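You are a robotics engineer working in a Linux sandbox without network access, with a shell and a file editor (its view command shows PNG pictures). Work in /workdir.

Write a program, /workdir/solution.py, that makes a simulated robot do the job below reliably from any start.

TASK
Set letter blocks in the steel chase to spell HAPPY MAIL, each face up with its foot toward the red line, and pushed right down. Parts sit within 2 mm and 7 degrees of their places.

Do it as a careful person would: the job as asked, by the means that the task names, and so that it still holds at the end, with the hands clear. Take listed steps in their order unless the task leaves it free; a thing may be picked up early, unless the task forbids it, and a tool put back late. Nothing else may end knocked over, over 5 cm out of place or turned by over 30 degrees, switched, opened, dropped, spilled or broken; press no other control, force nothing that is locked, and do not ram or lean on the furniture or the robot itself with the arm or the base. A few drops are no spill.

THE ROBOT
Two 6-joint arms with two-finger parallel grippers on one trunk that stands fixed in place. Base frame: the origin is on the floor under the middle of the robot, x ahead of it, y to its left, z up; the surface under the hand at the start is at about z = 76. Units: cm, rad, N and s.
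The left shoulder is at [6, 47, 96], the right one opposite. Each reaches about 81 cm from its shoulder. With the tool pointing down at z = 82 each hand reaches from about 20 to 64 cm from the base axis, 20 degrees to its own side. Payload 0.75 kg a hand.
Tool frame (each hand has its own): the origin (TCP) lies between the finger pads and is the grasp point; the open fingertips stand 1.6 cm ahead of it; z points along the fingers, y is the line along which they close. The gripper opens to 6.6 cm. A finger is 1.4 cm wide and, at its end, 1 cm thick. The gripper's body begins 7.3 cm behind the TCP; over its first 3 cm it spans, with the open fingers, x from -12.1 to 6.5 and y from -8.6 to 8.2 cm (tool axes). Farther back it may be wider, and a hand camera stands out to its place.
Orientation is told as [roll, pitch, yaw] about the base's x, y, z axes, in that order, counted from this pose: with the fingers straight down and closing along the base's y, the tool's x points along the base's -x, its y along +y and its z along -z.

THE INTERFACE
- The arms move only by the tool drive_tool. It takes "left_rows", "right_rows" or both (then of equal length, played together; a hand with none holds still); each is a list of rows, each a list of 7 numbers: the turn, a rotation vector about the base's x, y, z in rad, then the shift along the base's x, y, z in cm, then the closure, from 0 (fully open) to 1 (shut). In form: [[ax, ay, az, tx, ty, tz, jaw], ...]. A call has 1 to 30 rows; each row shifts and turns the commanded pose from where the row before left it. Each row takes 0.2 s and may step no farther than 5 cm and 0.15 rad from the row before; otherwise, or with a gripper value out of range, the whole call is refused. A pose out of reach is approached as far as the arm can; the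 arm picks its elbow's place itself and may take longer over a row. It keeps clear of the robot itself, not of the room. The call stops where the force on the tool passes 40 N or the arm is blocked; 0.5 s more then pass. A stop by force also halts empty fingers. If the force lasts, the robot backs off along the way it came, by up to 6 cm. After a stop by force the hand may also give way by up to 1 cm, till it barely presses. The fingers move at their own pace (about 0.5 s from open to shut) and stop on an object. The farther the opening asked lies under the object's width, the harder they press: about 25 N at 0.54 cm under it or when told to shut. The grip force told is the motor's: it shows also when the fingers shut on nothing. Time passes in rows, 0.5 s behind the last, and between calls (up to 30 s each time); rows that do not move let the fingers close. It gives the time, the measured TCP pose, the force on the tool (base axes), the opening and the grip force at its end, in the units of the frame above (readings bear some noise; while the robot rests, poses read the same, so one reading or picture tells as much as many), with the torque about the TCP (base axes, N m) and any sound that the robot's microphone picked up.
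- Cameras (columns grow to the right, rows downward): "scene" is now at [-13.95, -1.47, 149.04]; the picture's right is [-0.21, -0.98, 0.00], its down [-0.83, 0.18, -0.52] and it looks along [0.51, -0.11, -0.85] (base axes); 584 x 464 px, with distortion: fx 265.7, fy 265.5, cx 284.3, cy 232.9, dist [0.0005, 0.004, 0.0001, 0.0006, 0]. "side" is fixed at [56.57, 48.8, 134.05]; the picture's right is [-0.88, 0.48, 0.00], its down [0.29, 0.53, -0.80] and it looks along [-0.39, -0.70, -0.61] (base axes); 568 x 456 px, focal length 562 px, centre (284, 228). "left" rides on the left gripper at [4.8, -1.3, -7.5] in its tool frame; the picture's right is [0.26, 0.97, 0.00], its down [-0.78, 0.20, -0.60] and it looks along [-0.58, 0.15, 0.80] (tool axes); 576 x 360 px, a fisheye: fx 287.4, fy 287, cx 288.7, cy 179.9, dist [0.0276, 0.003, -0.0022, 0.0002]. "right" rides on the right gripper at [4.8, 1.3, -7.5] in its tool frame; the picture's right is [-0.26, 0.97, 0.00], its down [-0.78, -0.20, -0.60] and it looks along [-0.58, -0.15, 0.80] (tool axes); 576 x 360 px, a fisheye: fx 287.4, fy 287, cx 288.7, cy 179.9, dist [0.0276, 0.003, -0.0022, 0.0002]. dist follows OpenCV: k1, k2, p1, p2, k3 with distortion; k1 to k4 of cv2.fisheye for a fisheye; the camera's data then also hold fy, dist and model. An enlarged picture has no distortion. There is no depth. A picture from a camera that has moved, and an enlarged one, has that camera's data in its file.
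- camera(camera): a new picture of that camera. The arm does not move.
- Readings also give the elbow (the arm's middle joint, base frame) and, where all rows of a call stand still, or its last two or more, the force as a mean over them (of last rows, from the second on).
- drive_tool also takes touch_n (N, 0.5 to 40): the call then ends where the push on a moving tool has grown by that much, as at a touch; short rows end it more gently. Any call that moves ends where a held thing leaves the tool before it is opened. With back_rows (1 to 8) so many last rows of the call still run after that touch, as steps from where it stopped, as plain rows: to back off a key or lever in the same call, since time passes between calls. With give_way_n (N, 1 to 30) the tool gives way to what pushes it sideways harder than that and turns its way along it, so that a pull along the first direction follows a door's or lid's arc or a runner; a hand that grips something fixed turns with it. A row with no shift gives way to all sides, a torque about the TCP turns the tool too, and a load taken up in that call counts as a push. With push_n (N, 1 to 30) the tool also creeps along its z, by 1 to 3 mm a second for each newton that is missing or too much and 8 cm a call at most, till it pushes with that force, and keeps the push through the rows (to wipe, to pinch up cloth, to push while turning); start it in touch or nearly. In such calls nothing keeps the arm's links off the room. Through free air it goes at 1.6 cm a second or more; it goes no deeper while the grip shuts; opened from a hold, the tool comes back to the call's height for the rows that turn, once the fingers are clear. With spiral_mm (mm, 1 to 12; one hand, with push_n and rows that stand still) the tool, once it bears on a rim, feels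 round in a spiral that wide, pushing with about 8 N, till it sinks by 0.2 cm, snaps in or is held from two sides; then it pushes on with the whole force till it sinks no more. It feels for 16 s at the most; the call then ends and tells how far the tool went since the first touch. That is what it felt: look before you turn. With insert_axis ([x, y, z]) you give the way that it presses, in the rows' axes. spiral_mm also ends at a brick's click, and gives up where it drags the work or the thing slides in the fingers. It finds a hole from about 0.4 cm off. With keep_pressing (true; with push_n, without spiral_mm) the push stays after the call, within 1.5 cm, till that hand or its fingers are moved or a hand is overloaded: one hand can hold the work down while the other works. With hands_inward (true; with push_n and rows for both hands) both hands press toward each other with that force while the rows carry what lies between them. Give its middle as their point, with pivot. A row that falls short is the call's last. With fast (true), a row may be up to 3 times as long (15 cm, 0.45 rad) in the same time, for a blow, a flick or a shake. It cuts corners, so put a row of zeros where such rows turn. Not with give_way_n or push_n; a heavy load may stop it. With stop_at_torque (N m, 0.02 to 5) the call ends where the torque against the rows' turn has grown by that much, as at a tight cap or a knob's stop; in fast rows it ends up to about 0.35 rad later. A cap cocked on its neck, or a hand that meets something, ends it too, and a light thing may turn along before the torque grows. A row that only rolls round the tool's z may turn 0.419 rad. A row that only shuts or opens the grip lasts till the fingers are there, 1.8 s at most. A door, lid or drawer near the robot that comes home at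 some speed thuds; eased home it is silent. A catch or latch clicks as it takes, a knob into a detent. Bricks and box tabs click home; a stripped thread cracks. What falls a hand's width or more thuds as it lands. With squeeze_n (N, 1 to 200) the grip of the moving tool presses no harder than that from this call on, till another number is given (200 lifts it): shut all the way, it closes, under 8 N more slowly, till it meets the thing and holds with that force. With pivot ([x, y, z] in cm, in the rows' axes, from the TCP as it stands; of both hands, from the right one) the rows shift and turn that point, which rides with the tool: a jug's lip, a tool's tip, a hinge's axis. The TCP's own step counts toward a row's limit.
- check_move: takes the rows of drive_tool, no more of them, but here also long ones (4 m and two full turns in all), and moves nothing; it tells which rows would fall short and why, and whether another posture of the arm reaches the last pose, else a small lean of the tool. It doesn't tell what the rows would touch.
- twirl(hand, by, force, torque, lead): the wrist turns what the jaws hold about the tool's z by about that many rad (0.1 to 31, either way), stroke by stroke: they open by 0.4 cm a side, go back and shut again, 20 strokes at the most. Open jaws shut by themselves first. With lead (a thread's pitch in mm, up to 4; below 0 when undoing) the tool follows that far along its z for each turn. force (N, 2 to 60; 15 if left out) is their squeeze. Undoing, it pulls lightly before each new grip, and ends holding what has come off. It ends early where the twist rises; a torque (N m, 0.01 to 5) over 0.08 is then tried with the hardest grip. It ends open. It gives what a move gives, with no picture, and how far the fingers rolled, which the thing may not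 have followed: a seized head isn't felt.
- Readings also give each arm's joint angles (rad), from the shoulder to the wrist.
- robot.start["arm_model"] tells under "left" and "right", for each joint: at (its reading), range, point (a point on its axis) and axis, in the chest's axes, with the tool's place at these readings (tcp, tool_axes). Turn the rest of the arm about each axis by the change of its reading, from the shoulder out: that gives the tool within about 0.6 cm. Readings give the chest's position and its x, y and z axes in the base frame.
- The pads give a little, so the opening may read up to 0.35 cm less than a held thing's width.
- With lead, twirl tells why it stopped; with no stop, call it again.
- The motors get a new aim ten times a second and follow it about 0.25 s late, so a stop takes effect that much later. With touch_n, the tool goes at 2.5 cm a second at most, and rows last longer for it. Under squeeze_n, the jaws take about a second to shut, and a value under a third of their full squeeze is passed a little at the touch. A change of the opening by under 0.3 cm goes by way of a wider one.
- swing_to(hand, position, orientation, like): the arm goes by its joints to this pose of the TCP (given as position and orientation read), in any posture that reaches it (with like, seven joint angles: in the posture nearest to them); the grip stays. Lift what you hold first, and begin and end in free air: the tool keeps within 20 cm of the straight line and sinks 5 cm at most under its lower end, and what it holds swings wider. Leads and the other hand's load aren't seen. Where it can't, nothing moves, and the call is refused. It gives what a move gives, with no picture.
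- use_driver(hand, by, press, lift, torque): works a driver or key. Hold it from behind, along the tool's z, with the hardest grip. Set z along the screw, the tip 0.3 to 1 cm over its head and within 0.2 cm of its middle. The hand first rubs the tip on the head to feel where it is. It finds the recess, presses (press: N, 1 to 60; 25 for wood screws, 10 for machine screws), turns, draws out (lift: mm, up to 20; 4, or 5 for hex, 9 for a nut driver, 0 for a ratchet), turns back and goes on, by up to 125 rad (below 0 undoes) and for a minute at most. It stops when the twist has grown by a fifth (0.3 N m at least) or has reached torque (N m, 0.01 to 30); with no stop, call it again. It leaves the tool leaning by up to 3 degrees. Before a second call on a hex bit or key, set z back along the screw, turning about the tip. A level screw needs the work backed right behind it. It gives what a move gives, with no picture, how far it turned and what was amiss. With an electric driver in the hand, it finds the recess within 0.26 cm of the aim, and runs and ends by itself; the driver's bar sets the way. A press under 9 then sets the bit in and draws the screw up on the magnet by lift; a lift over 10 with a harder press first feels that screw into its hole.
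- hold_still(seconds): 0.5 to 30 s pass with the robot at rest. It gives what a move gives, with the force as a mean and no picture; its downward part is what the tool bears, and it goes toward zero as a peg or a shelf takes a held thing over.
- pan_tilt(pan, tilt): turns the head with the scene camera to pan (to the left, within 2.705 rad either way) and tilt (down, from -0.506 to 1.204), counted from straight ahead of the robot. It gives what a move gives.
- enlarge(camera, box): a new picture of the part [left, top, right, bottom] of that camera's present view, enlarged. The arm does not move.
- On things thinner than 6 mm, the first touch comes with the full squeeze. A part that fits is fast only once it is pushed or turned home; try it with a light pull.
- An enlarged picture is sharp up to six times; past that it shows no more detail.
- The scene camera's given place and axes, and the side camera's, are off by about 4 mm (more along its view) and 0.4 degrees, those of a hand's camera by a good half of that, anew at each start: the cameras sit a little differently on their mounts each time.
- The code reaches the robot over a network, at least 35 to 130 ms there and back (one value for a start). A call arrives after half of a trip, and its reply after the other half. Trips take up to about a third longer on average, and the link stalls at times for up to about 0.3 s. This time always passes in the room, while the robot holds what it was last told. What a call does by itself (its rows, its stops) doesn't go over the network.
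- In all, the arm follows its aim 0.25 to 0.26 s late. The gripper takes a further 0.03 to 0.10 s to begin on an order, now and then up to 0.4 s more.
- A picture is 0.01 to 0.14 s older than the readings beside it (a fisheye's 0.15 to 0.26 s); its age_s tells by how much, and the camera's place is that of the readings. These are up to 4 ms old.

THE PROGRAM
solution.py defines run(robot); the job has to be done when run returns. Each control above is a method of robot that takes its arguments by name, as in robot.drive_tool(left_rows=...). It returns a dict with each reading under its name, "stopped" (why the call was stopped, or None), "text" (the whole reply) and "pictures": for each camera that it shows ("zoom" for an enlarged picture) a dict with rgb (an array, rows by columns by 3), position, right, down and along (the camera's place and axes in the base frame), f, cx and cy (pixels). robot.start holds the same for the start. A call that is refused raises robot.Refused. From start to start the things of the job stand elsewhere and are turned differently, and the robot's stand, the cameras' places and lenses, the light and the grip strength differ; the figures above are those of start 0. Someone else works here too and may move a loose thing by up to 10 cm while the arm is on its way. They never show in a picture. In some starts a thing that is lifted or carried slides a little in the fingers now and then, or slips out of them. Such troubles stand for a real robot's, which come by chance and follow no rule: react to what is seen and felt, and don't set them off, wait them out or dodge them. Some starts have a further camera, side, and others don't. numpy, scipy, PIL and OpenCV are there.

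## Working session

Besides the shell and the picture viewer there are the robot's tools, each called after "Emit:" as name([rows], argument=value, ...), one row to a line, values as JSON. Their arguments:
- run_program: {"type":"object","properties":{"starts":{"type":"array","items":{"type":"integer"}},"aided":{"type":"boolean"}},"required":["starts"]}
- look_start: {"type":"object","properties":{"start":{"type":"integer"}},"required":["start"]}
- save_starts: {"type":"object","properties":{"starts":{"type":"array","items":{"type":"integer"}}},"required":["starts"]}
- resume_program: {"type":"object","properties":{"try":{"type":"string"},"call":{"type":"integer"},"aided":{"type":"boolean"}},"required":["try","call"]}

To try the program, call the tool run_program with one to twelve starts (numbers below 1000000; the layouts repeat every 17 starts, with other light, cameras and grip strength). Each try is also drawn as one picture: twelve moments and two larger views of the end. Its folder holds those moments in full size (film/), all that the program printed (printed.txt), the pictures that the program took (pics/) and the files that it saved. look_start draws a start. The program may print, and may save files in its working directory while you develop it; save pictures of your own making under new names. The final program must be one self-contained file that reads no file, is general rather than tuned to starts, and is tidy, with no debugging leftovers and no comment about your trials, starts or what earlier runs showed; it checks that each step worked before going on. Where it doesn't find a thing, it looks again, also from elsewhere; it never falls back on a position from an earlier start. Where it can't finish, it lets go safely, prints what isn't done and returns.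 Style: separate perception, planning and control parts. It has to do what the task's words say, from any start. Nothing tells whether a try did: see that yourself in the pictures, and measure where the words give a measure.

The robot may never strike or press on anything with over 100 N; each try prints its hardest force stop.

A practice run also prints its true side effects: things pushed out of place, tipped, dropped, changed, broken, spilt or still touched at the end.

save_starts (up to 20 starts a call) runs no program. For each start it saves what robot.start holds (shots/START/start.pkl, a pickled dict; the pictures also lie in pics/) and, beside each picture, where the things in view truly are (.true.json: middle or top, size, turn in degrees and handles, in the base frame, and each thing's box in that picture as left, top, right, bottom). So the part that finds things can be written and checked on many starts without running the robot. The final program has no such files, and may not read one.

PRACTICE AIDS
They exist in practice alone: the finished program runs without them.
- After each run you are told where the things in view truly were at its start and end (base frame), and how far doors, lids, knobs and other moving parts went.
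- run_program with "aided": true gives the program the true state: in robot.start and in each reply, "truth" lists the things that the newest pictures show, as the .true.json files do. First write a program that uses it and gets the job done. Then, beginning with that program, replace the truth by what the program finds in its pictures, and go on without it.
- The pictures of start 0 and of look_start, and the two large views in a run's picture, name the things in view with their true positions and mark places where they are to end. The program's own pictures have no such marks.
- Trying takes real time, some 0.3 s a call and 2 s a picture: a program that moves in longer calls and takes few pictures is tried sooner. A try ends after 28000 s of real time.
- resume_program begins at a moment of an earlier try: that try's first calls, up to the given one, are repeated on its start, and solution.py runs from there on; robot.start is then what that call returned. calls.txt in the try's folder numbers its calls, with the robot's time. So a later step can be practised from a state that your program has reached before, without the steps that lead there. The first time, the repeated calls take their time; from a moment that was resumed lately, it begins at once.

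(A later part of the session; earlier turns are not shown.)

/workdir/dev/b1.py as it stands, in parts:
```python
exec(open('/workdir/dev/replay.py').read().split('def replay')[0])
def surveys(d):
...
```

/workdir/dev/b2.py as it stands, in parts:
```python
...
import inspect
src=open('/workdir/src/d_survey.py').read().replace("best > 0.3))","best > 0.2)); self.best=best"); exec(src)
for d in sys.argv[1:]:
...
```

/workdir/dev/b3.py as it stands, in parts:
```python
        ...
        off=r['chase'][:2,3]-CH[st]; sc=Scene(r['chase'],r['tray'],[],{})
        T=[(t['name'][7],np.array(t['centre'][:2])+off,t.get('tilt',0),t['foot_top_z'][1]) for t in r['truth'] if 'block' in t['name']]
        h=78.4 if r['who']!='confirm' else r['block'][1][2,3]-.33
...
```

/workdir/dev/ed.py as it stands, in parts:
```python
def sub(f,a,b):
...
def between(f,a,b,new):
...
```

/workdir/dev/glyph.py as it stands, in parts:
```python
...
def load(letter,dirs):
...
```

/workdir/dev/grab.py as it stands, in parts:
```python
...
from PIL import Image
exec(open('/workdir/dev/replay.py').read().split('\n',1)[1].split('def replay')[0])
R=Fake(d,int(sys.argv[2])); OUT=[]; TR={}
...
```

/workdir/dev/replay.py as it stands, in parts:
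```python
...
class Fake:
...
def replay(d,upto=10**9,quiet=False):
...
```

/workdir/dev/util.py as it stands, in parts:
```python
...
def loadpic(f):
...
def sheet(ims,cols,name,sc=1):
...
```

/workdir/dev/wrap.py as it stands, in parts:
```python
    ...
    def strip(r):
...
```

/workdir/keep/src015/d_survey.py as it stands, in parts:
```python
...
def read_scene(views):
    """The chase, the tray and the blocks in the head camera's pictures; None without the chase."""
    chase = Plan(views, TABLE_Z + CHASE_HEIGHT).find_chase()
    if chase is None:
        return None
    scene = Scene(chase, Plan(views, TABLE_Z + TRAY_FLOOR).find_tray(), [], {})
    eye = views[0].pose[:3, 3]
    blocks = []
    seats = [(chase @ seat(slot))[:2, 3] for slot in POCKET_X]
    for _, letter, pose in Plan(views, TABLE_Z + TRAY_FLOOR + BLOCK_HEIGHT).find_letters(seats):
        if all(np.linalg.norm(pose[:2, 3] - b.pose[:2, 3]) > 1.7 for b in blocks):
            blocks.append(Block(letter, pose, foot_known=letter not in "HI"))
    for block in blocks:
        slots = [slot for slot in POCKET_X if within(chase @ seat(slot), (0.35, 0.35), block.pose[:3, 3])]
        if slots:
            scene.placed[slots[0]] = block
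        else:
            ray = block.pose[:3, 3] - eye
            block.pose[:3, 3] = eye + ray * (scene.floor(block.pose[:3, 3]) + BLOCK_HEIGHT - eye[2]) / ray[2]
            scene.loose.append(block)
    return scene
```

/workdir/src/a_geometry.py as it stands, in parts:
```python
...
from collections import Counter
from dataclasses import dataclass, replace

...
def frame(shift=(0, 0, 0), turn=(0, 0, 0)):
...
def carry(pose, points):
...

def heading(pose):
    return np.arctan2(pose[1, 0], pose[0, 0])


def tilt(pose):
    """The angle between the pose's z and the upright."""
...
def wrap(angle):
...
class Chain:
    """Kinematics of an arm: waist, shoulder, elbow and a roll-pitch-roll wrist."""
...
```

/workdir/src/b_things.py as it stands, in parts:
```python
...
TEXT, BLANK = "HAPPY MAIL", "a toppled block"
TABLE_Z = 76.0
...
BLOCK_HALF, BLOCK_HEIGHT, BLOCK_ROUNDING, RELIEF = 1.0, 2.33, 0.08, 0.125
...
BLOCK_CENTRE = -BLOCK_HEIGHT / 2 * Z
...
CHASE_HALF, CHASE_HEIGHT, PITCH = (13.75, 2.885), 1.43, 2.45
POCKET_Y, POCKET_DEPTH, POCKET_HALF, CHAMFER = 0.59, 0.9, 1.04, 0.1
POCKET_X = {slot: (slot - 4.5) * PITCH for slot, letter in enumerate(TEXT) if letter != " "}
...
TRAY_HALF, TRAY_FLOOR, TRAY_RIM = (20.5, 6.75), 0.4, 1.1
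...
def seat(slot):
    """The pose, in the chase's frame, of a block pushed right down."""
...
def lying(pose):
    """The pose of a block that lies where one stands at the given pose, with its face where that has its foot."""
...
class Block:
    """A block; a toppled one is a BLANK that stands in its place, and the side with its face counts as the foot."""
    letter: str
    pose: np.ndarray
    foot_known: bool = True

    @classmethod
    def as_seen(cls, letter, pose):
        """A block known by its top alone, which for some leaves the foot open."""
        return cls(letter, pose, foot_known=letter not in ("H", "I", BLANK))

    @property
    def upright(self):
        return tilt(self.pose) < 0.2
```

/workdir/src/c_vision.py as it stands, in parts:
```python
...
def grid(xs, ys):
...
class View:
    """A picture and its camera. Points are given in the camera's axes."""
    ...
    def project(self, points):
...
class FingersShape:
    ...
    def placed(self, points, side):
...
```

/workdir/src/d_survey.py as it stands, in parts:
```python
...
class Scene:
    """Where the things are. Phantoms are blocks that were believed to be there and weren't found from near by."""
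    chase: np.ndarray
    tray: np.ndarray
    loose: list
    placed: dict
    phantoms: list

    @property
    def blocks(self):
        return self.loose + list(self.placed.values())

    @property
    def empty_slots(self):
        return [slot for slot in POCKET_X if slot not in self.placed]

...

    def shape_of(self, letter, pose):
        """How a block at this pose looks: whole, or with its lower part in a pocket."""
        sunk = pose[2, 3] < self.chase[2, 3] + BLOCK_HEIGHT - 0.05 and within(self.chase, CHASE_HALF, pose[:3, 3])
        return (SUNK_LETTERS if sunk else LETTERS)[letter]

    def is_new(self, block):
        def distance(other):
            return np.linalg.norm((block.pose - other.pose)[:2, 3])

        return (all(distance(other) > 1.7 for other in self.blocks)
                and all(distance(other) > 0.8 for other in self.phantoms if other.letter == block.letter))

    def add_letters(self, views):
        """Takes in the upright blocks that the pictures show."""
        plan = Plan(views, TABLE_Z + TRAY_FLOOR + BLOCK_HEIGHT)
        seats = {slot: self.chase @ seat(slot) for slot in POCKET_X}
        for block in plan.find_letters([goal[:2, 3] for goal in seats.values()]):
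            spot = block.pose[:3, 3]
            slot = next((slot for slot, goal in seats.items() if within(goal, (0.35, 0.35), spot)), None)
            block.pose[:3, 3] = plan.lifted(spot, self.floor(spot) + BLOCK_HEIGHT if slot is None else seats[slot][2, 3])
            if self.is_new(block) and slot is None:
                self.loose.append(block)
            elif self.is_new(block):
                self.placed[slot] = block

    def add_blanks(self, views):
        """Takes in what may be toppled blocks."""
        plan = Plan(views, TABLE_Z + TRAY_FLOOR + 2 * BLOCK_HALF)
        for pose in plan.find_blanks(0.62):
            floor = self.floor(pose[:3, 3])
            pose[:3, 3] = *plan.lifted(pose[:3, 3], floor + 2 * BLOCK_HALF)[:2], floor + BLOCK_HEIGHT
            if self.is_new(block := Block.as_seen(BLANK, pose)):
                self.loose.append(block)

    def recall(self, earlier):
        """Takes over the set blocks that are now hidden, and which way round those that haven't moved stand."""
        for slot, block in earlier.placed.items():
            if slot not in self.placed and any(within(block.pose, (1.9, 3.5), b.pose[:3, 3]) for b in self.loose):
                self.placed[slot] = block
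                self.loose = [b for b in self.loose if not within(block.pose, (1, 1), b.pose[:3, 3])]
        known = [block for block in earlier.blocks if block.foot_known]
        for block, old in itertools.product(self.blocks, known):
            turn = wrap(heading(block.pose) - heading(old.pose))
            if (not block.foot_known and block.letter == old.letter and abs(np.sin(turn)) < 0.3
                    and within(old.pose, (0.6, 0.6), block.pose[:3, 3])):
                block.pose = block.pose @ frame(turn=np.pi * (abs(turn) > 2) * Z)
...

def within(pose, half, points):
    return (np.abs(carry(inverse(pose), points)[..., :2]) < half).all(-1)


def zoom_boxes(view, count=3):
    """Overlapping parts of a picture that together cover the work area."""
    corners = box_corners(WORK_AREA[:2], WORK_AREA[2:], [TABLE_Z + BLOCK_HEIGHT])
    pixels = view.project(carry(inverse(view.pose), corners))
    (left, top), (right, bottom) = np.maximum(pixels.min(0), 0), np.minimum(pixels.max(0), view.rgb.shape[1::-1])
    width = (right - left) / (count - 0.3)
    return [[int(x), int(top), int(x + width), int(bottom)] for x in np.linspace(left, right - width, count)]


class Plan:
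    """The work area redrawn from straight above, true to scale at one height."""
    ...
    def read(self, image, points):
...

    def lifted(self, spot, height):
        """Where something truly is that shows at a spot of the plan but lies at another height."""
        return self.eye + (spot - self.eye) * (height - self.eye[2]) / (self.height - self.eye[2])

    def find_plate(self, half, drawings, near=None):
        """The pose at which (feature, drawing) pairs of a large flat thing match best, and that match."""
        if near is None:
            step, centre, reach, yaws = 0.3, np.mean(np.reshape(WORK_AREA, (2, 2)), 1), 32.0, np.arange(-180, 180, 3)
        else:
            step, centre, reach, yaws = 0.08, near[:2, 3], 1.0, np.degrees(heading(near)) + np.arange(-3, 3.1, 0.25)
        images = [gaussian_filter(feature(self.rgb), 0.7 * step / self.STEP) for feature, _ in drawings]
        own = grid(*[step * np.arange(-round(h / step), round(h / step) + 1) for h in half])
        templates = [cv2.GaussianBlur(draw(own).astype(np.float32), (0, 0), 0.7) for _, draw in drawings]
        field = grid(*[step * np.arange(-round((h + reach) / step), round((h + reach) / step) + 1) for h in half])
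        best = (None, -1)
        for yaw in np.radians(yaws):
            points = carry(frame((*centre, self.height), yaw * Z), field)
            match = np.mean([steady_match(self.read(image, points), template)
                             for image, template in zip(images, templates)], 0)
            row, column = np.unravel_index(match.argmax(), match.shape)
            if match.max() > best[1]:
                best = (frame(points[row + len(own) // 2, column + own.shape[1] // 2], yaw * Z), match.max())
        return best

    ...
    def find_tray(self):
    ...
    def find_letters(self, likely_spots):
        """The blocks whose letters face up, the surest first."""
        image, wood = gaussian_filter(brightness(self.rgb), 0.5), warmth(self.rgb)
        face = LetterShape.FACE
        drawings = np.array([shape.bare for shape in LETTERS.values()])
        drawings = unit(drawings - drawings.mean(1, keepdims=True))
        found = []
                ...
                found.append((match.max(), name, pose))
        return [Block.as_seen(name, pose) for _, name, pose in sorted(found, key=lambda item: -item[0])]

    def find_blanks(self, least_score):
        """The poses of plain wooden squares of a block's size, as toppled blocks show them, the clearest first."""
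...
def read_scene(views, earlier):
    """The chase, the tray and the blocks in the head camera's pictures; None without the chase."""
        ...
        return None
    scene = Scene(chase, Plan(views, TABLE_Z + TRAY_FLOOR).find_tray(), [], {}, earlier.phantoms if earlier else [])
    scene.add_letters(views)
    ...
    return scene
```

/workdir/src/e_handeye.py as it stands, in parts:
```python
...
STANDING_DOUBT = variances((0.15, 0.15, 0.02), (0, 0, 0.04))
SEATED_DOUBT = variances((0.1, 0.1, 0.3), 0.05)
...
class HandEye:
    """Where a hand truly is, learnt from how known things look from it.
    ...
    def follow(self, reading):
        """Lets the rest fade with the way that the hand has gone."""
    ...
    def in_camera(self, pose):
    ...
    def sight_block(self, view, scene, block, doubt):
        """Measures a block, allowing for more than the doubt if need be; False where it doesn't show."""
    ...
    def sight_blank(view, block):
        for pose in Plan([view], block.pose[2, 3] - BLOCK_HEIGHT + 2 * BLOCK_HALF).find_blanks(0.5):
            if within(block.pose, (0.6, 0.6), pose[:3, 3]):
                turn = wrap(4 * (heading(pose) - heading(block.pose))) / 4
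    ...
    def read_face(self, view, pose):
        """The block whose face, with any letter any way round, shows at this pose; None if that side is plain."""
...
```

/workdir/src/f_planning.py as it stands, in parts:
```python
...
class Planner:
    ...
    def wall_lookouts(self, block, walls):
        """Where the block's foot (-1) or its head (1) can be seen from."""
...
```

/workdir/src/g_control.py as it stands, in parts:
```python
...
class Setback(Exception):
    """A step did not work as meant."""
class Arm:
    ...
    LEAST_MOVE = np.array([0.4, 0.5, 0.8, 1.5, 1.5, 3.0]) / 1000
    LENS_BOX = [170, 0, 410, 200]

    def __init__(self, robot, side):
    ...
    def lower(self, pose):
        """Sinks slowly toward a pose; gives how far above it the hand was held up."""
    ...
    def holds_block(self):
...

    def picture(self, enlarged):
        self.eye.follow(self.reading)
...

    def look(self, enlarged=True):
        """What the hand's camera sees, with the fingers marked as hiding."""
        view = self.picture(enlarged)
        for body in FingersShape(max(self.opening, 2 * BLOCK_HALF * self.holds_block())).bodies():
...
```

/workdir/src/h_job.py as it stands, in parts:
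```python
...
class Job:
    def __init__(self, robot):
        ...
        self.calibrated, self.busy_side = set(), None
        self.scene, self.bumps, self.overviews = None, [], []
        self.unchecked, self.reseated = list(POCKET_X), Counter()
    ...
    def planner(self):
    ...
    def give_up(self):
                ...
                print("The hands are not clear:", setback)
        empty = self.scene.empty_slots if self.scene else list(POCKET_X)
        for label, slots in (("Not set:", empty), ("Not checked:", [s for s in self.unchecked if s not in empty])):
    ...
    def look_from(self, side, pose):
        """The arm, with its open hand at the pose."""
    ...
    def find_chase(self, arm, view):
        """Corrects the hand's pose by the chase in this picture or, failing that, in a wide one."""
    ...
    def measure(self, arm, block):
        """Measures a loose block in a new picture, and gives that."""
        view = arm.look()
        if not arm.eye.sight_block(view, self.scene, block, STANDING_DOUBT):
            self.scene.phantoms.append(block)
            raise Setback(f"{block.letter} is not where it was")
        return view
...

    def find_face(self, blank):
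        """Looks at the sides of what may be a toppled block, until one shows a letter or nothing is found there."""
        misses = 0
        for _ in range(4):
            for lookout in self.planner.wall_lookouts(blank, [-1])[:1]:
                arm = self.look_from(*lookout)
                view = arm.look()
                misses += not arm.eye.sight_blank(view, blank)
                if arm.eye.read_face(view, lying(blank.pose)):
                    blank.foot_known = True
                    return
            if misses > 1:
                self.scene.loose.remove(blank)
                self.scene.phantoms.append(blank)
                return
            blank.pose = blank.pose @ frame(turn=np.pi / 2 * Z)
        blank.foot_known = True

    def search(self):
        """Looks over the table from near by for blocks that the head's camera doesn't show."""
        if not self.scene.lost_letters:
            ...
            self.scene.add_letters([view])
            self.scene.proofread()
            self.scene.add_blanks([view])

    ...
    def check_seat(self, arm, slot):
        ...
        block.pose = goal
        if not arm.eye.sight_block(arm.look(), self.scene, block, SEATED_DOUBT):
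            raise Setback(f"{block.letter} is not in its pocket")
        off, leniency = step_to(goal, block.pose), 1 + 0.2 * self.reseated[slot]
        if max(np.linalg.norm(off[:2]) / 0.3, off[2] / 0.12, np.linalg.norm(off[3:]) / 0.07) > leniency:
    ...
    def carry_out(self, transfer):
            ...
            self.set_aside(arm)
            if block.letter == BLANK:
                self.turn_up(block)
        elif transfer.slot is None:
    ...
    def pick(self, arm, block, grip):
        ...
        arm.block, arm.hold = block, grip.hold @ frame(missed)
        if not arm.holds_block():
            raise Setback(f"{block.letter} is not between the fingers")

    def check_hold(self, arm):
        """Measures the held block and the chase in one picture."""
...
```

```bash
cd /workdir; cp -r src keep/src019; python3 - <<'E'
exec(open('dev/ed.py').read())
f='src/d_survey.py'
between(f,'    def is_new(self, block):','def within(','''    def is_new(self, block):
        """Whether a block that was seen is neither a known one nor a phantom."""
        def apart(other, limit):
            return np.linalg.norm((block.pose - other.pose)[:2, 3]) > limit

        return (all(apart(b, 0.5 if block.letter == BLANK != b.letter else 1.7) for b in self.blocks)
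                and all(apart(b, 0.8) for b in self.phantoms if b.letter == block.letter))

    def block_behind(self, eye, point):
        """The known block that the line of sight to a point meets, if any."""
        for block in self.blocks:
            heights = block.pose[2, 3] - np.linspace(0, BLOCK_HEIGHT, 12)[:, None]
            if within(block.pose, (BLOCK_HALF, BLOCK_HALF), sighted_at(eye, point, heights)).any():
                return block
        return None

    def is_gap(self, eye, block):
        """Whether what looks like an I is the dark gap between two blocks."""
        beside = {self.block_behind(eye, point) for point in carry(block.pose, [-0.6 * X, 0.6 * X])}
        return block.letter == "I" and len(beside - {None}) == 2

    def add_letters(self, views):
        """Takes in the upright blocks that the pictures show."""
        plan = Plan(views, TABLE_Z + TRAY_FLOOR + BLOCK_HEIGHT)
        seats = [self.chase @ seat(slot) for slot in POCKET_X]
        found = plan.find_letters([goal[:2, 3] for goal in seats])
        for block in sorted(found, key=lambda b: b.letter == "I"):
            spot = block.pose[:3, 3]
            sunk = POCKET_DEPTH * any(within(goal, (0.35, 0.35), spot) for goal in seats)
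            block.pose[:3, 3] = sighted_at(plan.eye, spot, self.floor(spot) + BLOCK_HEIGHT - sunk)
            self.proofread(block)
            if self.is_new(block) and not self.is_gap(plan.eye, block):
                self.loose.append(block)

    def add_blanks(self, views):
        """Takes in what may be toppled blocks."""
        plan = Plan(views, TABLE_Z + TRAY_FLOOR + 2 * BLOCK_HALF)
        for pose in plan.find_blanks(0.62):
            floor = self.floor(pose[:3, 3])
            pose[:3, 3] = *sighted_at(plan.eye, pose[:3, 3], floor + 2 * BLOCK_HALF)[:2], floor + BLOCK_HEIGHT
            if self.is_new(block := Block.as_seen(BLANK, pose)):
                self.loose.append(block)

    def proofread(self, seen):
        """Forgets a set block where another letter, or its own the wrong way round, is seen in its pocket."""
        for slot, block in list(self.placed.items()):
            turn = wrap(heading(seen.pose) - heading(block.pose))
            wrong = seen.letter != block.letter or abs(turn if seen.foot_known else np.sin(turn)) > 0.3
            if wrong and within(block.pose, (0.35, 0.35), seen.pose[:3, 3]):
                del self.placed[slot]

    def recall_feet(self, earlier):
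        """Takes over which way round the blocks stand that haven't moved."""
        for block, old in itertools.product(self.loose, [b for b in earlier.loose if b.foot_known]):
            turn = wrap(heading(block.pose) - heading(old.pose))
            if (not block.foot_known and block.letter == old.letter and abs(np.sin(turn)) < 0.3
                    and within(old.pose, (0.6, 0.6), block.pose[:3, 3])):
                block.pose = block.pose @ frame(turn=np.pi * (abs(turn) > 2) * Z)
                block.foot_known = True


''')
sub(f,'''def zoom_boxes(''','''def sighted_at(eye, point, height):
    """Where the line of sight to a point passes a height."""
    return eye + (point - eye) * (height - eye[2]) / (point[2] - eye[2])


def zoom_boxes(''')
between(f,'    def lifted(self','    def find_plate','')
sub(f,'''        return [Block.as_seen(name, pose) for _, name, pose in sorted(found, key=lambda item: -item[0])]
''','''        blocks = []
        for _, name, pose in sorted(found, key=lambda item: -item[0]):
            if all(np.linalg.norm((pose - block.pose)[:2, 3]) > 1.7 for block in blocks):
                blocks.append(Block.as_seen(name, pose))
        return blocks
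''')
sub(f,'"""The blocks whose letters face up, the surest first."""','"""The blocks whose letters face up."""')
between(f,'    scene = Scene(chase, Plan',None,'''    scene = Scene(chase, Plan(views, TABLE_Z + TRAY_FLOOR).find_tray(), phantoms=earlier.phantoms)
    scene.placed = {slot: Block(TEXT[slot], chase @ seat(slot)) for slot in earlier.placed}
    scene.add_letters(views)
    scene.recall_feet(earlier)
    if scene.lost_letters:
        scene.add_blanks(views)
    return scene
''')
sub(f,'''    chase: np.ndarray
    tray: np.ndarray
    loose: list
    placed: dict
    phantoms: list
''','''    chase: np.ndarray = None
    tray: np.ndarray = None
    loose: list = field(default_factory=list)
    placed: dict = field(default_factory=dict)
    phantoms: list = field(default_factory=list)
''')
sub(f,'''        field = grid(''','''        area = grid(''')
sub(f,'''yaw * Z), field)''','''yaw * Z), area)''')
sub('src/a_geometry.py','import dataclass, replace','import dataclass, field, replace')
h='src/h_job.py'
sub(h,'self.overviews = None, [], []','self.overviews = Scene(), [], []')
sub(h,'empty = self.scene.empty_slots if self.scene else list(POCKET_X)','empty = self.scene.empty_slots')
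sub(h,'''            self.scene.proofread()
''','')
sub(h,'''        if not arm.eye.sight_block(arm.look(), self.scene, block, SEATED_DOUBT):
            raise''','''        if not arm.eye.sight_block(arm.look(), self.scene, block, SEATED_DOUBT):
            del self.scene.placed[slot]
            raise''')
E
cat dev/ed.py; cat /tmp/g1.txt /tmp/g2.txt; sed -n 1,30p dev/replay.py; head -5 runs/019_start39/calls.txt; ls runs/019_start39
```

```text
def sub(f,a,b):
    f='/workdir/src/'+f; s=open(f).read(); assert s.count(a)==1,(f,s.count(a),a[:60]); open(f,'w').write(s.replace(a,b))
def between(f,a,b,new):
    f='/workdir/src/'+f; s=open(f).read(); i=s.index(a); j=s.index(b,i) if b else len(s); open(f,'w').write(s[:i]+new+s[j:])
Looking again: provoked
Looking again: provoked
Looking again: the fingers did not get down beside a toppled block
Looking again: provoked
Looking again: provoked
Looking again: something is in the right hand's way
Looking again: something is in the right hand's way
Looking again: something is in the right hand's way
Looking again: something is in the right hand's way
runs/019_start14 35 690 811
exec(open('/workdir/dev/lib.py').read())
FITS=[]
class End(BaseException): pass
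class Fake:
    class Refused(Exception): pass
    def __init__(s,d,upto=10**9):
        s.d=d; s.start,s.calls=pickle.load(open(d+'/log.pkl','rb')); s.i=0; s.upto=upto; s.files=sorted([f for f in glob.glob(d+'/pics/*.png') if '/000_' not in f],key=lambda f:int(os.path.basename(f).split('_')[0])); s.fill(s.start,0)
    def fill(s,r,i):
        for k,p in r['pictures'].items(): p['rgb']=np.array(Image.open(s.files.pop(0) if i else f'{s.d}/pics/000_{k}.png').convert('RGB'))
        return r
    def __getattr__(s,name):
        def call(**kw):
            if s.i>=min(len(s.calls),s.upto): raise End
            n,k,r=s.calls[s.i]; s.i+=1
            if n!=name: print('diverged at',s.i,n,name); raise End
            return s.fill(dict(r,pictures={a:dict(b) for a,b in r['pictures'].items()}),s.i)
        return call
def replay(d,upto=10**9,quiet=False):
    R=Fake(d,upto); np.set_printoptions(precision=2)
    exec(open('/workdir/dev/hooks.py').read(),globals(),{'say':lambda *a:quiet or print('[%d]'%R.i,*a)})
    j=Job(R)
    try: j.run()
    except End: pass
    return j
def show_fits(F,cols=3,sc=1):
    ims=[];last=None
    for v,s,p,r in F:
        if v.tag==last: items.append((s,r.pose)); ims[-1]=overlay(v,items)
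        else: items=[(s,r.pose)]; ims.append(overlay(v,items))
        last=v.tag
1 1.7 s swing_to
2 3.7 s swing_to
3 4.9 s pan_tilt
4 5.2 s camera
5 5.3 s enlarge
calls.txt
diag.txt
film
film.png
log.pkl
pics
printed.txt
solution.pyTraceback (most recent call last):
  File "<stdin>", line 3, in <module>
  File "<string>", line 4, in between
FileNotFoundError: [Errno 2] No such file or directory: '/workdir/src/src/d_survey.py'
```

```bash
cd /workdir; ls /tmp/bash_jobs.$UID | tail -3; ls /tmp/bash_jobs.$UID/$(ls -t /tmp/bash_jobs.$UID | sed -n 2p)
```

```text
632026ff75d9
632026ff75d9
```

```bash
cd /workdir; python3 - <<'E'
exec(open('dev/ed.py').read())
f='d_survey.py'
between(f,'    def is_new(self, block):','def within(','''    def is_new(self, block):
        """Whether a block that was seen is neither a known one nor a phantom."""
        def apart(other, limit):
            return np.linalg.norm((block.pose - other.pose)[:2, 3]) > limit

        return (all(apart(b, 0.5 if block.letter == BLANK != b.letter else 1.7) for b in self.blocks)
                and all(apart(b, 0.8) for b in self.phantoms if b.letter == block.letter))

    def block_behind(self, eye, point):
        """The known block that the line of sight to a point meets, if any."""
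        for block in self.blocks:
            heights = block.pose[2, 3] - np.linspace(0, BLOCK_HEIGHT, 12)[:, None]
            if within(block.pose, (BLOCK_HALF, BLOCK_HALF), sighted_at(eye, point, heights)).any():
                return block
        return None

    def is_gap(self, eye, block):
        """Whether what looks like an I is the dark gap between two blocks."""
        beside = {self.block_behind(eye, point) for point in carry(block.pose, [-0.6 * X, 0.6 * X])}
        return block.letter == "I" and len(beside - {None}) == 2

    def add_letters(self, views):
        """Takes in the upright blocks that the pictures show."""
        plan = Plan(views, TABLE_Z + TRAY_FLOOR + BLOCK_HEIGHT)
        seats = [self.chase @ seat(slot) for slot in POCKET_X]
        found = plan.find_letters([goal[:2, 3] for goal in seats])
        for block in sorted(found, key=lambda b: b.letter == "I"):
            spot = block.pose[:3, 3]
            sunk = POCKET_DEPTH * any(within(goal, (0.35, 0.35), spot) for goal in seats)
            block.pose[:3, 3] = sighted_at(plan.eye, spot, self.floor(spot) + BLOCK_HEIGHT - sunk)
            self.proofread(block)
            if self.is_new(block) and not self.is_gap(plan.eye, block):
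                self.loose.append(block)

    def add_blanks(self, views):
        """Takes in what may be toppled blocks."""
        plan = Plan(views, TABLE_Z + TRAY_FLOOR + 2 * BLOCK_HALF)
        for pose in plan.find_blanks(0.62):
            floor = self.floor(pose[:3, 3])
            pose[:3, 3] = *sighted_at(plan.eye, pose[:3, 3], floor + 2 * BLOCK_HALF)[:2], floor + BLOCK_HEIGHT
            if self.is_new(block := Block.as_seen(BLANK, pose)):
                self.loose.append(block)

    def proofread(self, seen):
        """Forgets a set block where another letter, or its own the wrong way round, is seen in its pocket."""
        for slot, block in list(self.placed.items()):
            turn = wrap(heading(seen.pose) - heading(block.pose))
            wrong = seen.letter != block.letter or abs(turn if seen.foot_known else np.sin(turn)) > 0.3
            if wrong and within(block.pose, (0.35, 0.35), seen.pose[:3, 3]):
                del self.placed[slot]

    def recall_feet(self, earlier):
        """Takes over which way round the blocks stand that haven't moved."""
        for block, old in itertools.product(self.loose, [b for b in earlier.loose if b.foot_known]):
            turn = wrap(heading(block.pose) - heading(old.pose))
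            if (not block.foot_known and block.letter == old.letter and abs(np.sin(turn)) < 0.3
                    and within(old.pose, (0.6, 0.6), block.pose[:3, 3])):
                block.pose = block.pose @ frame(turn=np.pi * (abs(turn) > 2) * Z)
                block.foot_known = True


''')
sub(f,'''def zoom_boxes(''','''def sighted_at(eye, point, height):
    """Where the line of sight to a point passes a height."""
    return eye + (point - eye) * (height - eye[2]) / (point[2] - eye[2])


def zoom_boxes(''')
between(f,'    def lifted(self','    def find_plate','')
sub(f,'''        return [Block.as_seen(name, pose) for _, name, pose in sorted(found, key=lambda item: -item[0])]
''','''        blocks = []
        for _, name, pose in sorted(found, key=lambda item: -item[0]):
            if all(np.linalg.norm((pose - block.pose)[:2, 3]) > 1.7 for block in blocks):
                blocks.append(Block.as_seen(name, pose))
        return blocks
''')
sub(f,'"""The blocks whose letters face up, the surest first."""','"""The blocks whose letters face up."""')
between(f,'    scene = Scene(chase, Plan',None,'''    scene = Scene(chase, Plan(views, TABLE_Z + TRAY_FLOOR).find_tray(), phantoms=earlier.phantoms)
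    scene.placed = {slot: Block(TEXT[slot], chase @ seat(slot)) for slot in earlier.placed}
    scene.add_letters(views)
    scene.recall_feet(earlier)
    if scene.lost_letters:
        scene.add_blanks(views)
    return scene
''')
sub(f,'''    chase: np.ndarray
    tray: np.ndarray
    loose: list
    placed: dict
    phantoms: list
''','''    chase: np.ndarray = None
    tray: np.ndarray = None
    loose: list = field(default_factory=list)
    placed: dict = field(default_factory=dict)
    phantoms: list = field(default_factory=list)
''')
sub(f,'''        field = grid(''','''        area = grid(''')
sub(f,'''yaw * Z), field)''','''yaw * Z), area)''')
sub('a_geometry.py','import dataclass, replace','import dataclass, field, replace')
h='h_job.py'
sub(h,'self.overviews = None, [], []','self.overviews = Scene(), [], []')
sub(h,'empty = self.scene.empty_slots if self.scene else list(POCKET_X)','empty = self.scene.empty_slots')
sub(h,'''            self.scene.proofread()
''','')
sub(h,'''        if not arm.eye.sight_block(arm.look(), self.scene, block, SEATED_DOUBT):
            raise''','''        if not arm.eye.sight_block(arm.look(), self.scene, block, SEATED_DOUBT):
            del self.scene.placed[slot]
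            raise''')
E
cat > dev/h1.py <<'E'
# all head surveys of aided runs: what read_scene finds against the truth
exec(open('/workdir/dev/replay.py').read())
for d in sys.argv[1:]:
    R=Fake(d); files=R.files; k=0; views=[]; T={}
    for i,(n,kw,r) in enumerate(R.calls):
        for cam,p in r.get('pictures',{}).items():
            f=files[k]; k+=1
            if n=='enlarge' and kw['camera']=='scene':
                views.append(View(dict(p,rgb=np.array(Image.open(f).convert('RGB')))))
                T.update({(t['name'],tuple(t['centre'])):t for t in r.get('truth',[]) if 'block' in t['name'] or 'chase' in t['name']})
        if len(views)==3:
            tb=[t for t in T.values() if 'block' in t['name']]
            ch=[t for t in T.values() if 'chase' in t['name']][0]['centre']
            e=Scene(); e.placed={s:0 for s in POCKET_X for t in tb if np.abs(np.array(t['centre'])-[ch[0]+0.6,ch[1]-POCKET_X[s],77.7]).max()<0.16}
            s=read_scene(views,e); out=[]
            for b in s.loose:
                c=carry(b.pose,BLOCK_CENTRE); t=min(tb,key=lambda t:np.linalg.norm((t['centre']-c)[:2])); dd=np.linalg.norm((t['centre']-c)[:2])
                if b.letter==BLANK or dd>1.0 or not re.search(r'\b'+b.letter+r'\b',t['name']): out.append('%s@%.1f,%.1f(%s %.1f z%.1f)'%(b.letter.replace(BLANK,'?'),c[0],c[1],t['name'].replace('block','').strip(),dd,t['centre'][2]))
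            print(d[5:],i,'placed',len(e.placed),len(s.placed),'lost',''.join(s.lost_letters),*out,flush=True); views=[];T={}
E
sed -i '1a import re' dev/h1.py
timeout 550 python3 dev/h1.py runs/019_start39
```

```text
diverged at 60 drive_tool enlargeTraceback (most recent call last):
  File "/workdir/dev/h1.py", line 14, in <module>
    ch=[t for t in T.values() if 'chase' in t['name']][0]['centre']
       ~~~~~~~~~~~~~~~~~~~~~~~~~~~~~~~~~~~~~~~~~~~~~~~^^^
IndexError: list index out of range
```

```bash
cd /workdir; sed -n 30,60p dev/replay.py; python3 - <<'E'
import pickle
s,c=pickle.load(open('runs/019_start39/log.pkl','rb'))
for i in range(3,8): print(c[i][0],[t['name'] for t in c[i][2].get('truth',[])])
print(c[3][2]['truth'][2])
E
```

```text
        last=v.tag
    sheet(ims,cols,sc=sc)
if __name__=='__main__':
    j=replay(sys.argv[1],int(sys.argv[2]) if len(sys.argv)>2 else 10**9,quiet=True); show_fits(FITS[-int(sys.argv[3]) if len(sys.argv)>3 else -9:])
camera ['letter h block', 'letter a block', 'letter p block', 'letter p block', 'letter y block', 'letter m block', 'letter a block', 'letter i block', 'letter l block', 'letter o block', 'patterned paper strip', 'black card strip']
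enlarge ['letter h block', 'letter a block', 'letter p block', 'letter p block', 'letter y block', 'letter m block', 'letter a block', 'letter i block', 'letter l block', 'letter o block', 'patterned paper strip', 'black card strip']
enlarge ['letter h block', 'letter a block', 'letter p block', 'letter p block', 'letter y block', 'letter m block', 'letter a block', 'letter i block', 'letter l block', 'letter o block', 'patterned paper strip', 'black card strip']
enlarge ['letter h block', 'letter a block', 'letter p block', 'letter p block', 'letter y block', 'letter m block', 'letter a block', 'letter i block', 'letter l block', 'letter o block', 'patterned paper strip', 'black card strip']
drive_tool ['letter h block', 'letter a block', 'letter p block', 'letter p block', 'letter y block', 'letter m block', 'letter a block', 'letter i block', 'letter l block', 'letter o block', 'patterned paper strip', 'black card strip']
{'name': 'letter p block', 'centre': [43.4, 9.6, 77.6], 'size': [2.0, 2.0, 2.3], 'yaw': -2.0, 'tilt': 0, 'foot_top_z': [76.4, 78.7]}
```

```bash
cd /workdir; python3 - <<'E'
s=open('dev/h1.py').read()
s=s.replace("exec(open('/workdir/dev/replay.py').read())","exec(open('/workdir/dev/replay.py').read().split('def replay')[0])")
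s=s.replace("ch=[t for t in T.values() if 'chase' in t['name']][0]['centre']","ch=ch0=ch0 if ch0 is not None else Plan(views,TABLE_Z+CHASE_HEIGHT).find_chase()[:3,3]")
s=s.replace("T={}\n    for i","T={}; ch0=None\n    for i")
s=s.replace("np.abs(np.array(t['centre'])-[ch[0]+0.6,ch[1]-POCKET_X[s],77.7]).max()<0.16","(np.abs(np.array(t['centre'])-[ch[0]+0.6,ch[1]-POCKET_X[s],77.7])<[1,1,0.16]).all()")
s=s.replace("if b.letter==BLANK or dd>1.0 or not re.search(r'\\b'+b.letter+r'\\b',t['name'])","if b.letter not in 'ETROS' and (b.letter==BLANK or dd>1.2 or t['name'][7]!=b.letter.lower())")
s=s.replace("t['name'].replace('block','').strip()","t['name'][7]")
s=s.replace("'lost',","'spare',''.join(sorted(b.letter for b in s.loose if b.letter in 'ETROS')),'lost',")
open('dev/h1.py','w').write(s)
E
timeout 570 python3 dev/h1.py runs/019_start39
```

```text
019_start39 6 placed 0 0 spare EORST lost 
019_start39 67 placed 1 1 spare EORST lost A ?@42.0,10.2(p 1.5 z77.6) ?@42.4,-6.1(a 1.5 z77.6)
019_start39 141 placed 2 2 spare EORST lost PA I@39.5,8.8(p 1.2 z77.7) ?@38.1,8.7(p 0.8 z77.7) ?@47.7,-6.2(p 1.5 z77.6)
019_start39 243 placed 4 4 spare EORST lost A
019_start39 295 placed 5 5 spare EORST lost A
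019_start39 310 placed 5 5 spare EORST lost A
019_start39 328 placed 5 5 spare EORST lost A ?@57.5,36.1(a 18.4 z77.0)
019_start39 394 placed 6 6 spare EORST lost A
019_start39 542 placed 8 8 spare EORST lost A
019_start39 589 placed 8 8 spare EORST lost A
019_start39 605 placed 8 8 spare EORST lost A ?@57.5,36.1(a 18.4 z77.0)
019_start39 676 placed 8 8 spare EORST lost A
019_start39 732 placed 8 8 spare EORST lost A
019_start39 783 placed 8 8 spare EORST lost A
019_start39 851 placed 8 8 spare EORST lost A ?@57.4,36.1(a 18.4 z77.0)
019_start39 934 placed 8 8 spare EORST lost A ?@57.8,36.1(a 18.3 z77.0)
```

```bash
cd /workdir; python3 - <<'E'
exec(open('/workdir/dev/replay.py').read().split('def replay')[0])
s,c=pickle.load(open('runs/019_start39/log.pkl','rb'))
print([t for t in c[243][2]['truth'] if 'a block' in t['name']])
fs=[f'runs/019_start39/pics/{i:03d}_zoom.png' for i in (242,243,244)]
views=[View(loadpic(f)) for f in fs]
P=Plan(views,78.4); print([(p[:2,3]) for p in P.find_blanks(0.4)])
sheet([P.rgb[::-1,:].transpose(1,0,2)[::-1]],1)
E
grep -n "SEARCH\|EXAMINE\|BLANKS\|FACE\|PRINT" runs/019_start39/diag.txt | sed -n 14,60p | cut -c1-170
```

```text
[{'name': 'letter a block', 'centre': [34.8, 9.6, 77.7], 'size': [2.0, 2.0, 2.3], 'yaw': -90.0, 'tilt': 0, 'foot_top_z': [76.5, 78.9]}, {'name': 'letter a block', 'centre': [63.0, 18.6, 77.0], 'size': [2.0, 2.0, 2.3], 'yaw': 148.0, 'tilt': 90, 'foot_top_z': [76.0, 78.0]}]
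451:[336]   BLANKS [(array([55.2 , 31.44]), 6), (array([58.8 , 31.76]), 72)]
453:[336]   FACE None at [57.64 34.95 77.  ] [ 0.1  -0.99  0.  ]
457:[342]   BLANKS []
459:[342]   FACE None at [58.67 36.23 77.  ] [0.99 0.1  0.  ]
523:[387] PRINT Looking again: provoked
526:[395]   BLANKS []
736:[536] PRINT Looking again: I is not where it was
738:[543]   BLANKS []
740:[543] SEARCH ['A']
743:[546]   BLANKS []
746:[549]   BLANKS []
749:[553]   BLANKS []
750:[553] SEARCH ['A']
753:[558]   BLANKS [(array([43.44,  0.64]), 12)]
756:[561]   BLANKS []
759:[565]   BLANKS [(array([43.36,  1.04]), 18)]
762:[570]   BLANKS []
765:[573]   BLANKS [(array([34.8 , -3.28]), 0)]
766:[573] EXAMINE [35.12 -4.68 79.76]
769:[576]   BLANKS []
771:[576]   FACE None at [35.12 -5.84 78.43] [ 0. -1.  0.]
774:[579]   BLANKS []
776:[579]   FACE None at [36.28 -4.68 78.43] [ 1. -0.  0.]
777:[579] SEARCH ['A']
780:[583]   BLANKS []
781:[583] PRINT Looking again: not found: A
783:[590]   BLANKS []
796:[597] PRINT Looking again: I is not between the fingers
799:[606]   BLANKS [(array([57.12, 35.92]), 0)]
801:[606] EXAMINE [57.51 36.11 78.33]
805:[610]   BLANKS [(array([54.56, 31.28]), 6)]
807:[610]   FACE None at [57.51 34.95 77.  ] [ 0. -1.  0.]
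811:[616]   BLANKS [(array([58.88, 33.84]), 6)]
813:[616]   FACE None at [58.68 36.11 77.  ] [ 1. -0.  0.]
814:[616] SEARCH ['A']
817:[622]   BLANKS []
820:[625]   BLANKS []
823:[629]   BLANKS []
824:[629] SEARCH ['A']
827:[634]   BLANKS [(array([43.28,  0.72]), 12)]
830:[637]   BLANKS []
833:[641]   BLANKS [(array([43.28,  1.2 ]), 18)]
834:[641] EXAMINE [43.28  1.2  78.73]
837:[647]   BLANKS []
839:[647]   FACE None at [43.64  0.09 77.4 ] [ 0.31 -0.95  0.  ]
842:[652]   BLANKS []
844:[652]   FACE None at [44.39  1.56 77.4 ] [0.95 0.31 0.  ]Traceback (most recent call last):
  File "<stdin>", line 5, in <module>
  File "<string>", line 6, in loadpic
FileNotFoundError: [Errno 2] No such file or directory: 'runs/019_start39/pics/242_zoom.json'
```

View /workdir/pics/a.png

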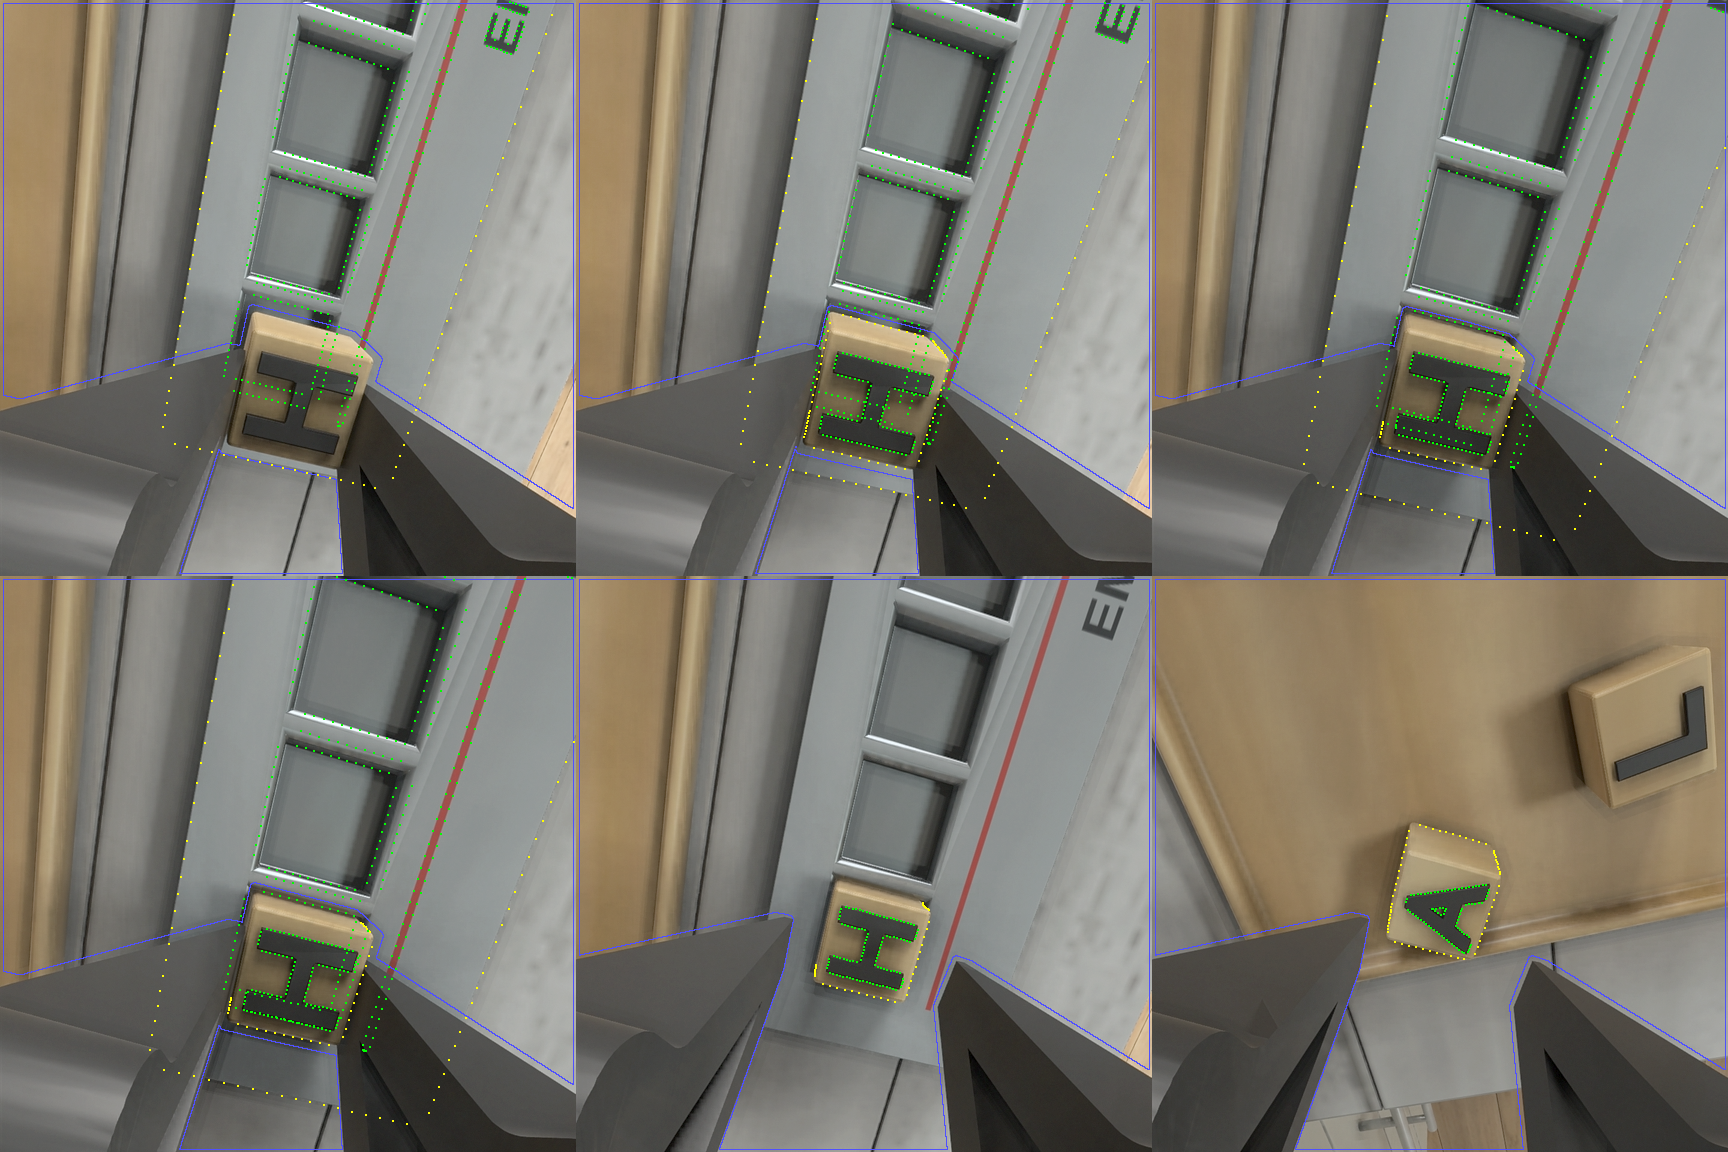

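```bash
cd /workdir; cat /tmp/g1.txt /tmp/g2.txt | grep runs; cat > dev/w1.py <<'E'
exec(open('/workdir/dev/lib.py').read())
import copy
start=pickle.load(open('runs/017_start0/log.pkl','rb'))[0]
def eye_of(r,start):
    e=HandEye.__new__(HandEye); e.__dict__.update(copy.deepcopy(r['eye'])); e.chain=Chain(start,r['side']); return e
if __name__=='__main__':
  for n in ('017_start0','019_start14'):
    for r in pickle.load(open(f'/tmp/grab_{n}.pkl','rb')):
        if r['who']=='measure' and r['block'][0]!=BLANK:
            L,p=r['block']; c=carry(p,BLOCK_CENTRE); t=min(r['truth'],key=lambda t:np.linalg.norm((t['centre']-c)[:2]))
            if t['tilt']>3 or tilt(p)>0.05: print(n,r['call'],L,c,'tilt %.0f'%np.degrees(tilt(p)),'|',t['name'],t['centre'],t['tilt'],t['yaw'])
E
python3 dev/w1.py
```

```text
runs/019_start14 35 690 811Traceback (most recent call last):
  File "/workdir/dev/w1.py", line 8, in <module>
    for r in pickle.load(open(f'/tmp/grab_{n}.pkl','rb')):
                         ~~~~^^^^^^^^^^^^^^^^^^^^^^^^^^^
FileNotFoundError: [Errno 2] No such file or directory: '/tmp/grab_017_start0.pkl'
```

```bash
cd /workdir; python3 - <<'E'
exec(open('dev/ed.py').read())
sub('b_things.py','''    foot_known: bool = True

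    @classmethod''','''    foot_known: bool = True
    first_seen: np.ndarray = None

    @classmethod''')
sub('b_things.py','''        return cls(letter, pose, foot_known=letter not in ("H", "I", BLANK))''','''        return cls(letter, pose, foot_known=letter not in ("H", "I", BLANK), first_seen=pose)''')
f='d_survey.py'
sub(f,'''        def apart(other, limit):
            return np.linalg.norm((block.pose - other.pose)[:2, 3]) > limit

        return (all(apart(b, 0.5 if block.letter == BLANK != b.letter else 1.7) for b in self.blocks)
                and all(apart(b, 0.8) for b in self.phantoms if b.letter == block.letter))
''','''        return (all(apart(block.pose, b.pose) > (0.5 if block.letter == BLANK != b.letter else 1.7) for b in self.blocks)
                and all(apart(block.pose, b.first_seen) > 0.8 for b in self.phantoms if b.letter == block.letter))

    def forget(self, block):
        """Counts a loose block as a phantom."""
        self.loose.remove(block)
        self.phantoms.append(block)

    def confirm(self, block):
        """Drops what else was believed to lie in a block's place."""
        self.loose = [b for b in self.loose if b is block or apart(block.pose, b.pose) > 1.7]
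''')
sub(f,'np.linalg.norm((pose - block.pose)[:2, 3]) > 1.7','apart(pose, block.pose) > 1.7')
sub(f,'Block(TEXT[slot], chase @ seat(slot))','Block(TEXT[slot], chase @ seat(slot), first_seen=chase @ seat(slot))')
sub('a_geometry.py','''def heading(pose):''','''def apart(pose, other):
    """The level distance between two poses."""
    return np.linalg.norm((pose - other)[:2, 3])


def heading(pose):''')
g='g_control.py'
sub(g,'    LENS_BOX = [170, 0, 410, 200]\n','    LENS_CORNER, LENS_SIZE = np.array([170, 0]), np.array([240, 200])\n')
between(g,'    def picture(self','        else:','''    def lens_box(self, subject):
        """The part of the picture to enlarge: that round the fingertips, shifted if need be to take in a pose."""
        corner = self.LENS_CORNER
        if subject is not None:
            wide = View(self.robot.start["pictures"][self.side])
            pixel = wide.project(self.eye.in_camera(subject)[:3, 3])
            corner = np.clip(corner, pixel + 70 - self.LENS_SIZE, pixel - 70)
            corner = np.clip(corner, 0, wide.rgb.shape[1::-1] - self.LENS_SIZE)
        return [int(value) for value in (*corner, *(corner + self.LENS_SIZE))]

    def picture(self, enlarged, subject=None):
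        self.eye.follow(self.reading)
        if enlarged:
            view = View(self.robot.enlarge(camera=self.side, box=self.lens_box(subject))["pictures"]["zoom"])
''')
sub(g,'def look(self, enlarged=True):','def look(self, enlarged=True, subject=None):')
sub(g,'view = self.picture(enlarged)','view = self.picture(enlarged, subject)')
h='h_job.py'
sub(h,'''        view = arm.look()
        if not arm.eye.sight_block(view, self.scene, block, STANDING_DOUBT):
            self.scene.phantoms.append(block)
''','''        view = arm.look(subject=block.pose)
        if not arm.eye.sight_block(view, self.scene, block, STANDING_DOUBT):
            self.scene.forget(block)
''')
between(h,'    def find_face(self','    def search(self','''    def find_face(self, blank):
        """Looks at the sides of what may be a toppled block until one shows a letter; gives whether it is one."""
        sightings = 0
        for _ in range(4):
            for lookout in self.planner.wall_lookouts(blank, [-1])[:1]:
                arm = self.look_from(*lookout)
                view = arm.look(subject=blank.pose)
                sightings += arm.eye.sight_blank(view, blank)
                blank.foot_known = arm.eye.read_face(view, lying(blank.pose)) is not None
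            if blank.foot_known:
                break
            blank.pose = blank.pose @ frame(turn=np.pi / 2 * Z)
''')
E
sleep 200; cat /tmp/g1.txt /tmp/g2.txt | grep runs; python3 dev/w1.py
```

```text
runs/019_start14 35 690 811Traceback (most recent call last):
  File "/workdir/dev/w1.py", line 8, in <module>
    for r in pickle.load(open(f'/tmp/grab_{n}.pkl','rb')):
                         ~~~~^^^^^^^^^^^^^^^^^^^^^^^^^^^
FileNotFoundError: [Errno 2] No such file or directory: '/tmp/grab_017_start0.pkl'
```

```bash
cd /workdir; python3 - <<'E'
exec(open('dev/ed.py').read())
f='d_survey.py'
sub(f,'''        seats = [self.chase @ seat(slot) for slot in POCKET_X]
        found = plan.find_letters([goal[:2, 3] for goal in seats])
        for block in sorted(found, key=lambda b: b.letter == "I"):
            spot = block.pose[:3, 3]
            sunk = POCKET_DEPTH * any(within(goal, (0.35, 0.35), spot) for goal in seats)
            block.pose[:3, 3] = sighted_at(plan.eye, spot, self.floor(spot) + BLOCK_HEIGHT - sunk)
''','''        found = plan.find_letters([(self.chase @ seat(slot))[:2, 3] for slot in POCKET_X])
        for block in sorted(found, key=lambda b: b.letter == "I"):
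            spot = block.pose[:3, 3]
            height = self.floor(spot) + BLOCK_HEIGHT - POCKET_DEPTH * self.over_pocket(block)
            block.pose[:3, 3] = sighted_at(plan.eye, spot, height)
''')
sub(f,'''    def shape_of(''','''    def over_pocket(self, block):
        return any(apart(block.pose, self.chase @ seat(slot)) < 0.6 for slot in POCKET_X)

    def shape_of(''')
sub(f,'''    def confirm(self, block):
        """Drops what else was believed to lie in a block's place."""
        self.loose = [b for b in self.loose if b is block or apart(block.pose, b.pose) > 1.7]
''','''    def confirm(self, blank):
        """Takes a toppled block as sure, and drops what else was believed to lie in its place."""
        blank.foot_known = True
        self.loose = [b for b in self.loose if b is blank or apart(blank.pose, b.pose) > 1.7]
''')
h='h_job.py'
between(h,'                blank.foot_known = arm.eye.read','    def search(self','''                if arm.eye.read_face(view, lying(blank.pose)):
                    self.scene.confirm(blank)
                    return True
            blank.pose = blank.pose @ frame(turn=np.pi / 2 * Z)
        face_down = sightings >= 3 and not self.scene.over_pocket(blank)
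        if face_down:
            self.scene.confirm(blank)
        else:
            self.scene.forget(blank)
        return face_down

''')
sub(h,'''            if block.letter == BLANK:
                self.turn_up''','''            if block.letter == BLANK and self.find_face(block):
                self.turn_up''')
sub(h,'''        if not arm.holds_block():
            raise Setback(f"{block.letter} is not between''','''        if not arm.holds_block():
            if block.letter == BLANK:
                self.scene.forget(block)
            raise Setback(f"{block.letter} is not between''')
sub('e_handeye.py','within(block.pose, (0.6, 0.6), pose[:3, 3])','apart(block.pose, pose) < 1.0')
E
cat /tmp/g1.txt | tail -3; ps aux | grep grab.py | head -2 | cut -c1-100; sed -i "s/for n in ('017_start0','019_start14')/for n in sys.argv[1:]/" dev/w1.py; python3 dev/w1.py 019_start14
```

```text
agent     2936  0.0  0.0   4320  2656 ?        S    21:21   0:00 grep grab.py
019_start14 678 I [ 29.351 -20.238  78.595] tilt 0 | letter i block [29.8, -20.3, 78.0] 29 180.0
019_start14 682 I [ 29.854 -19.93   78.215] tilt 31 | letter i block [29.8, -20.3, 78.0] 29 180.0
```

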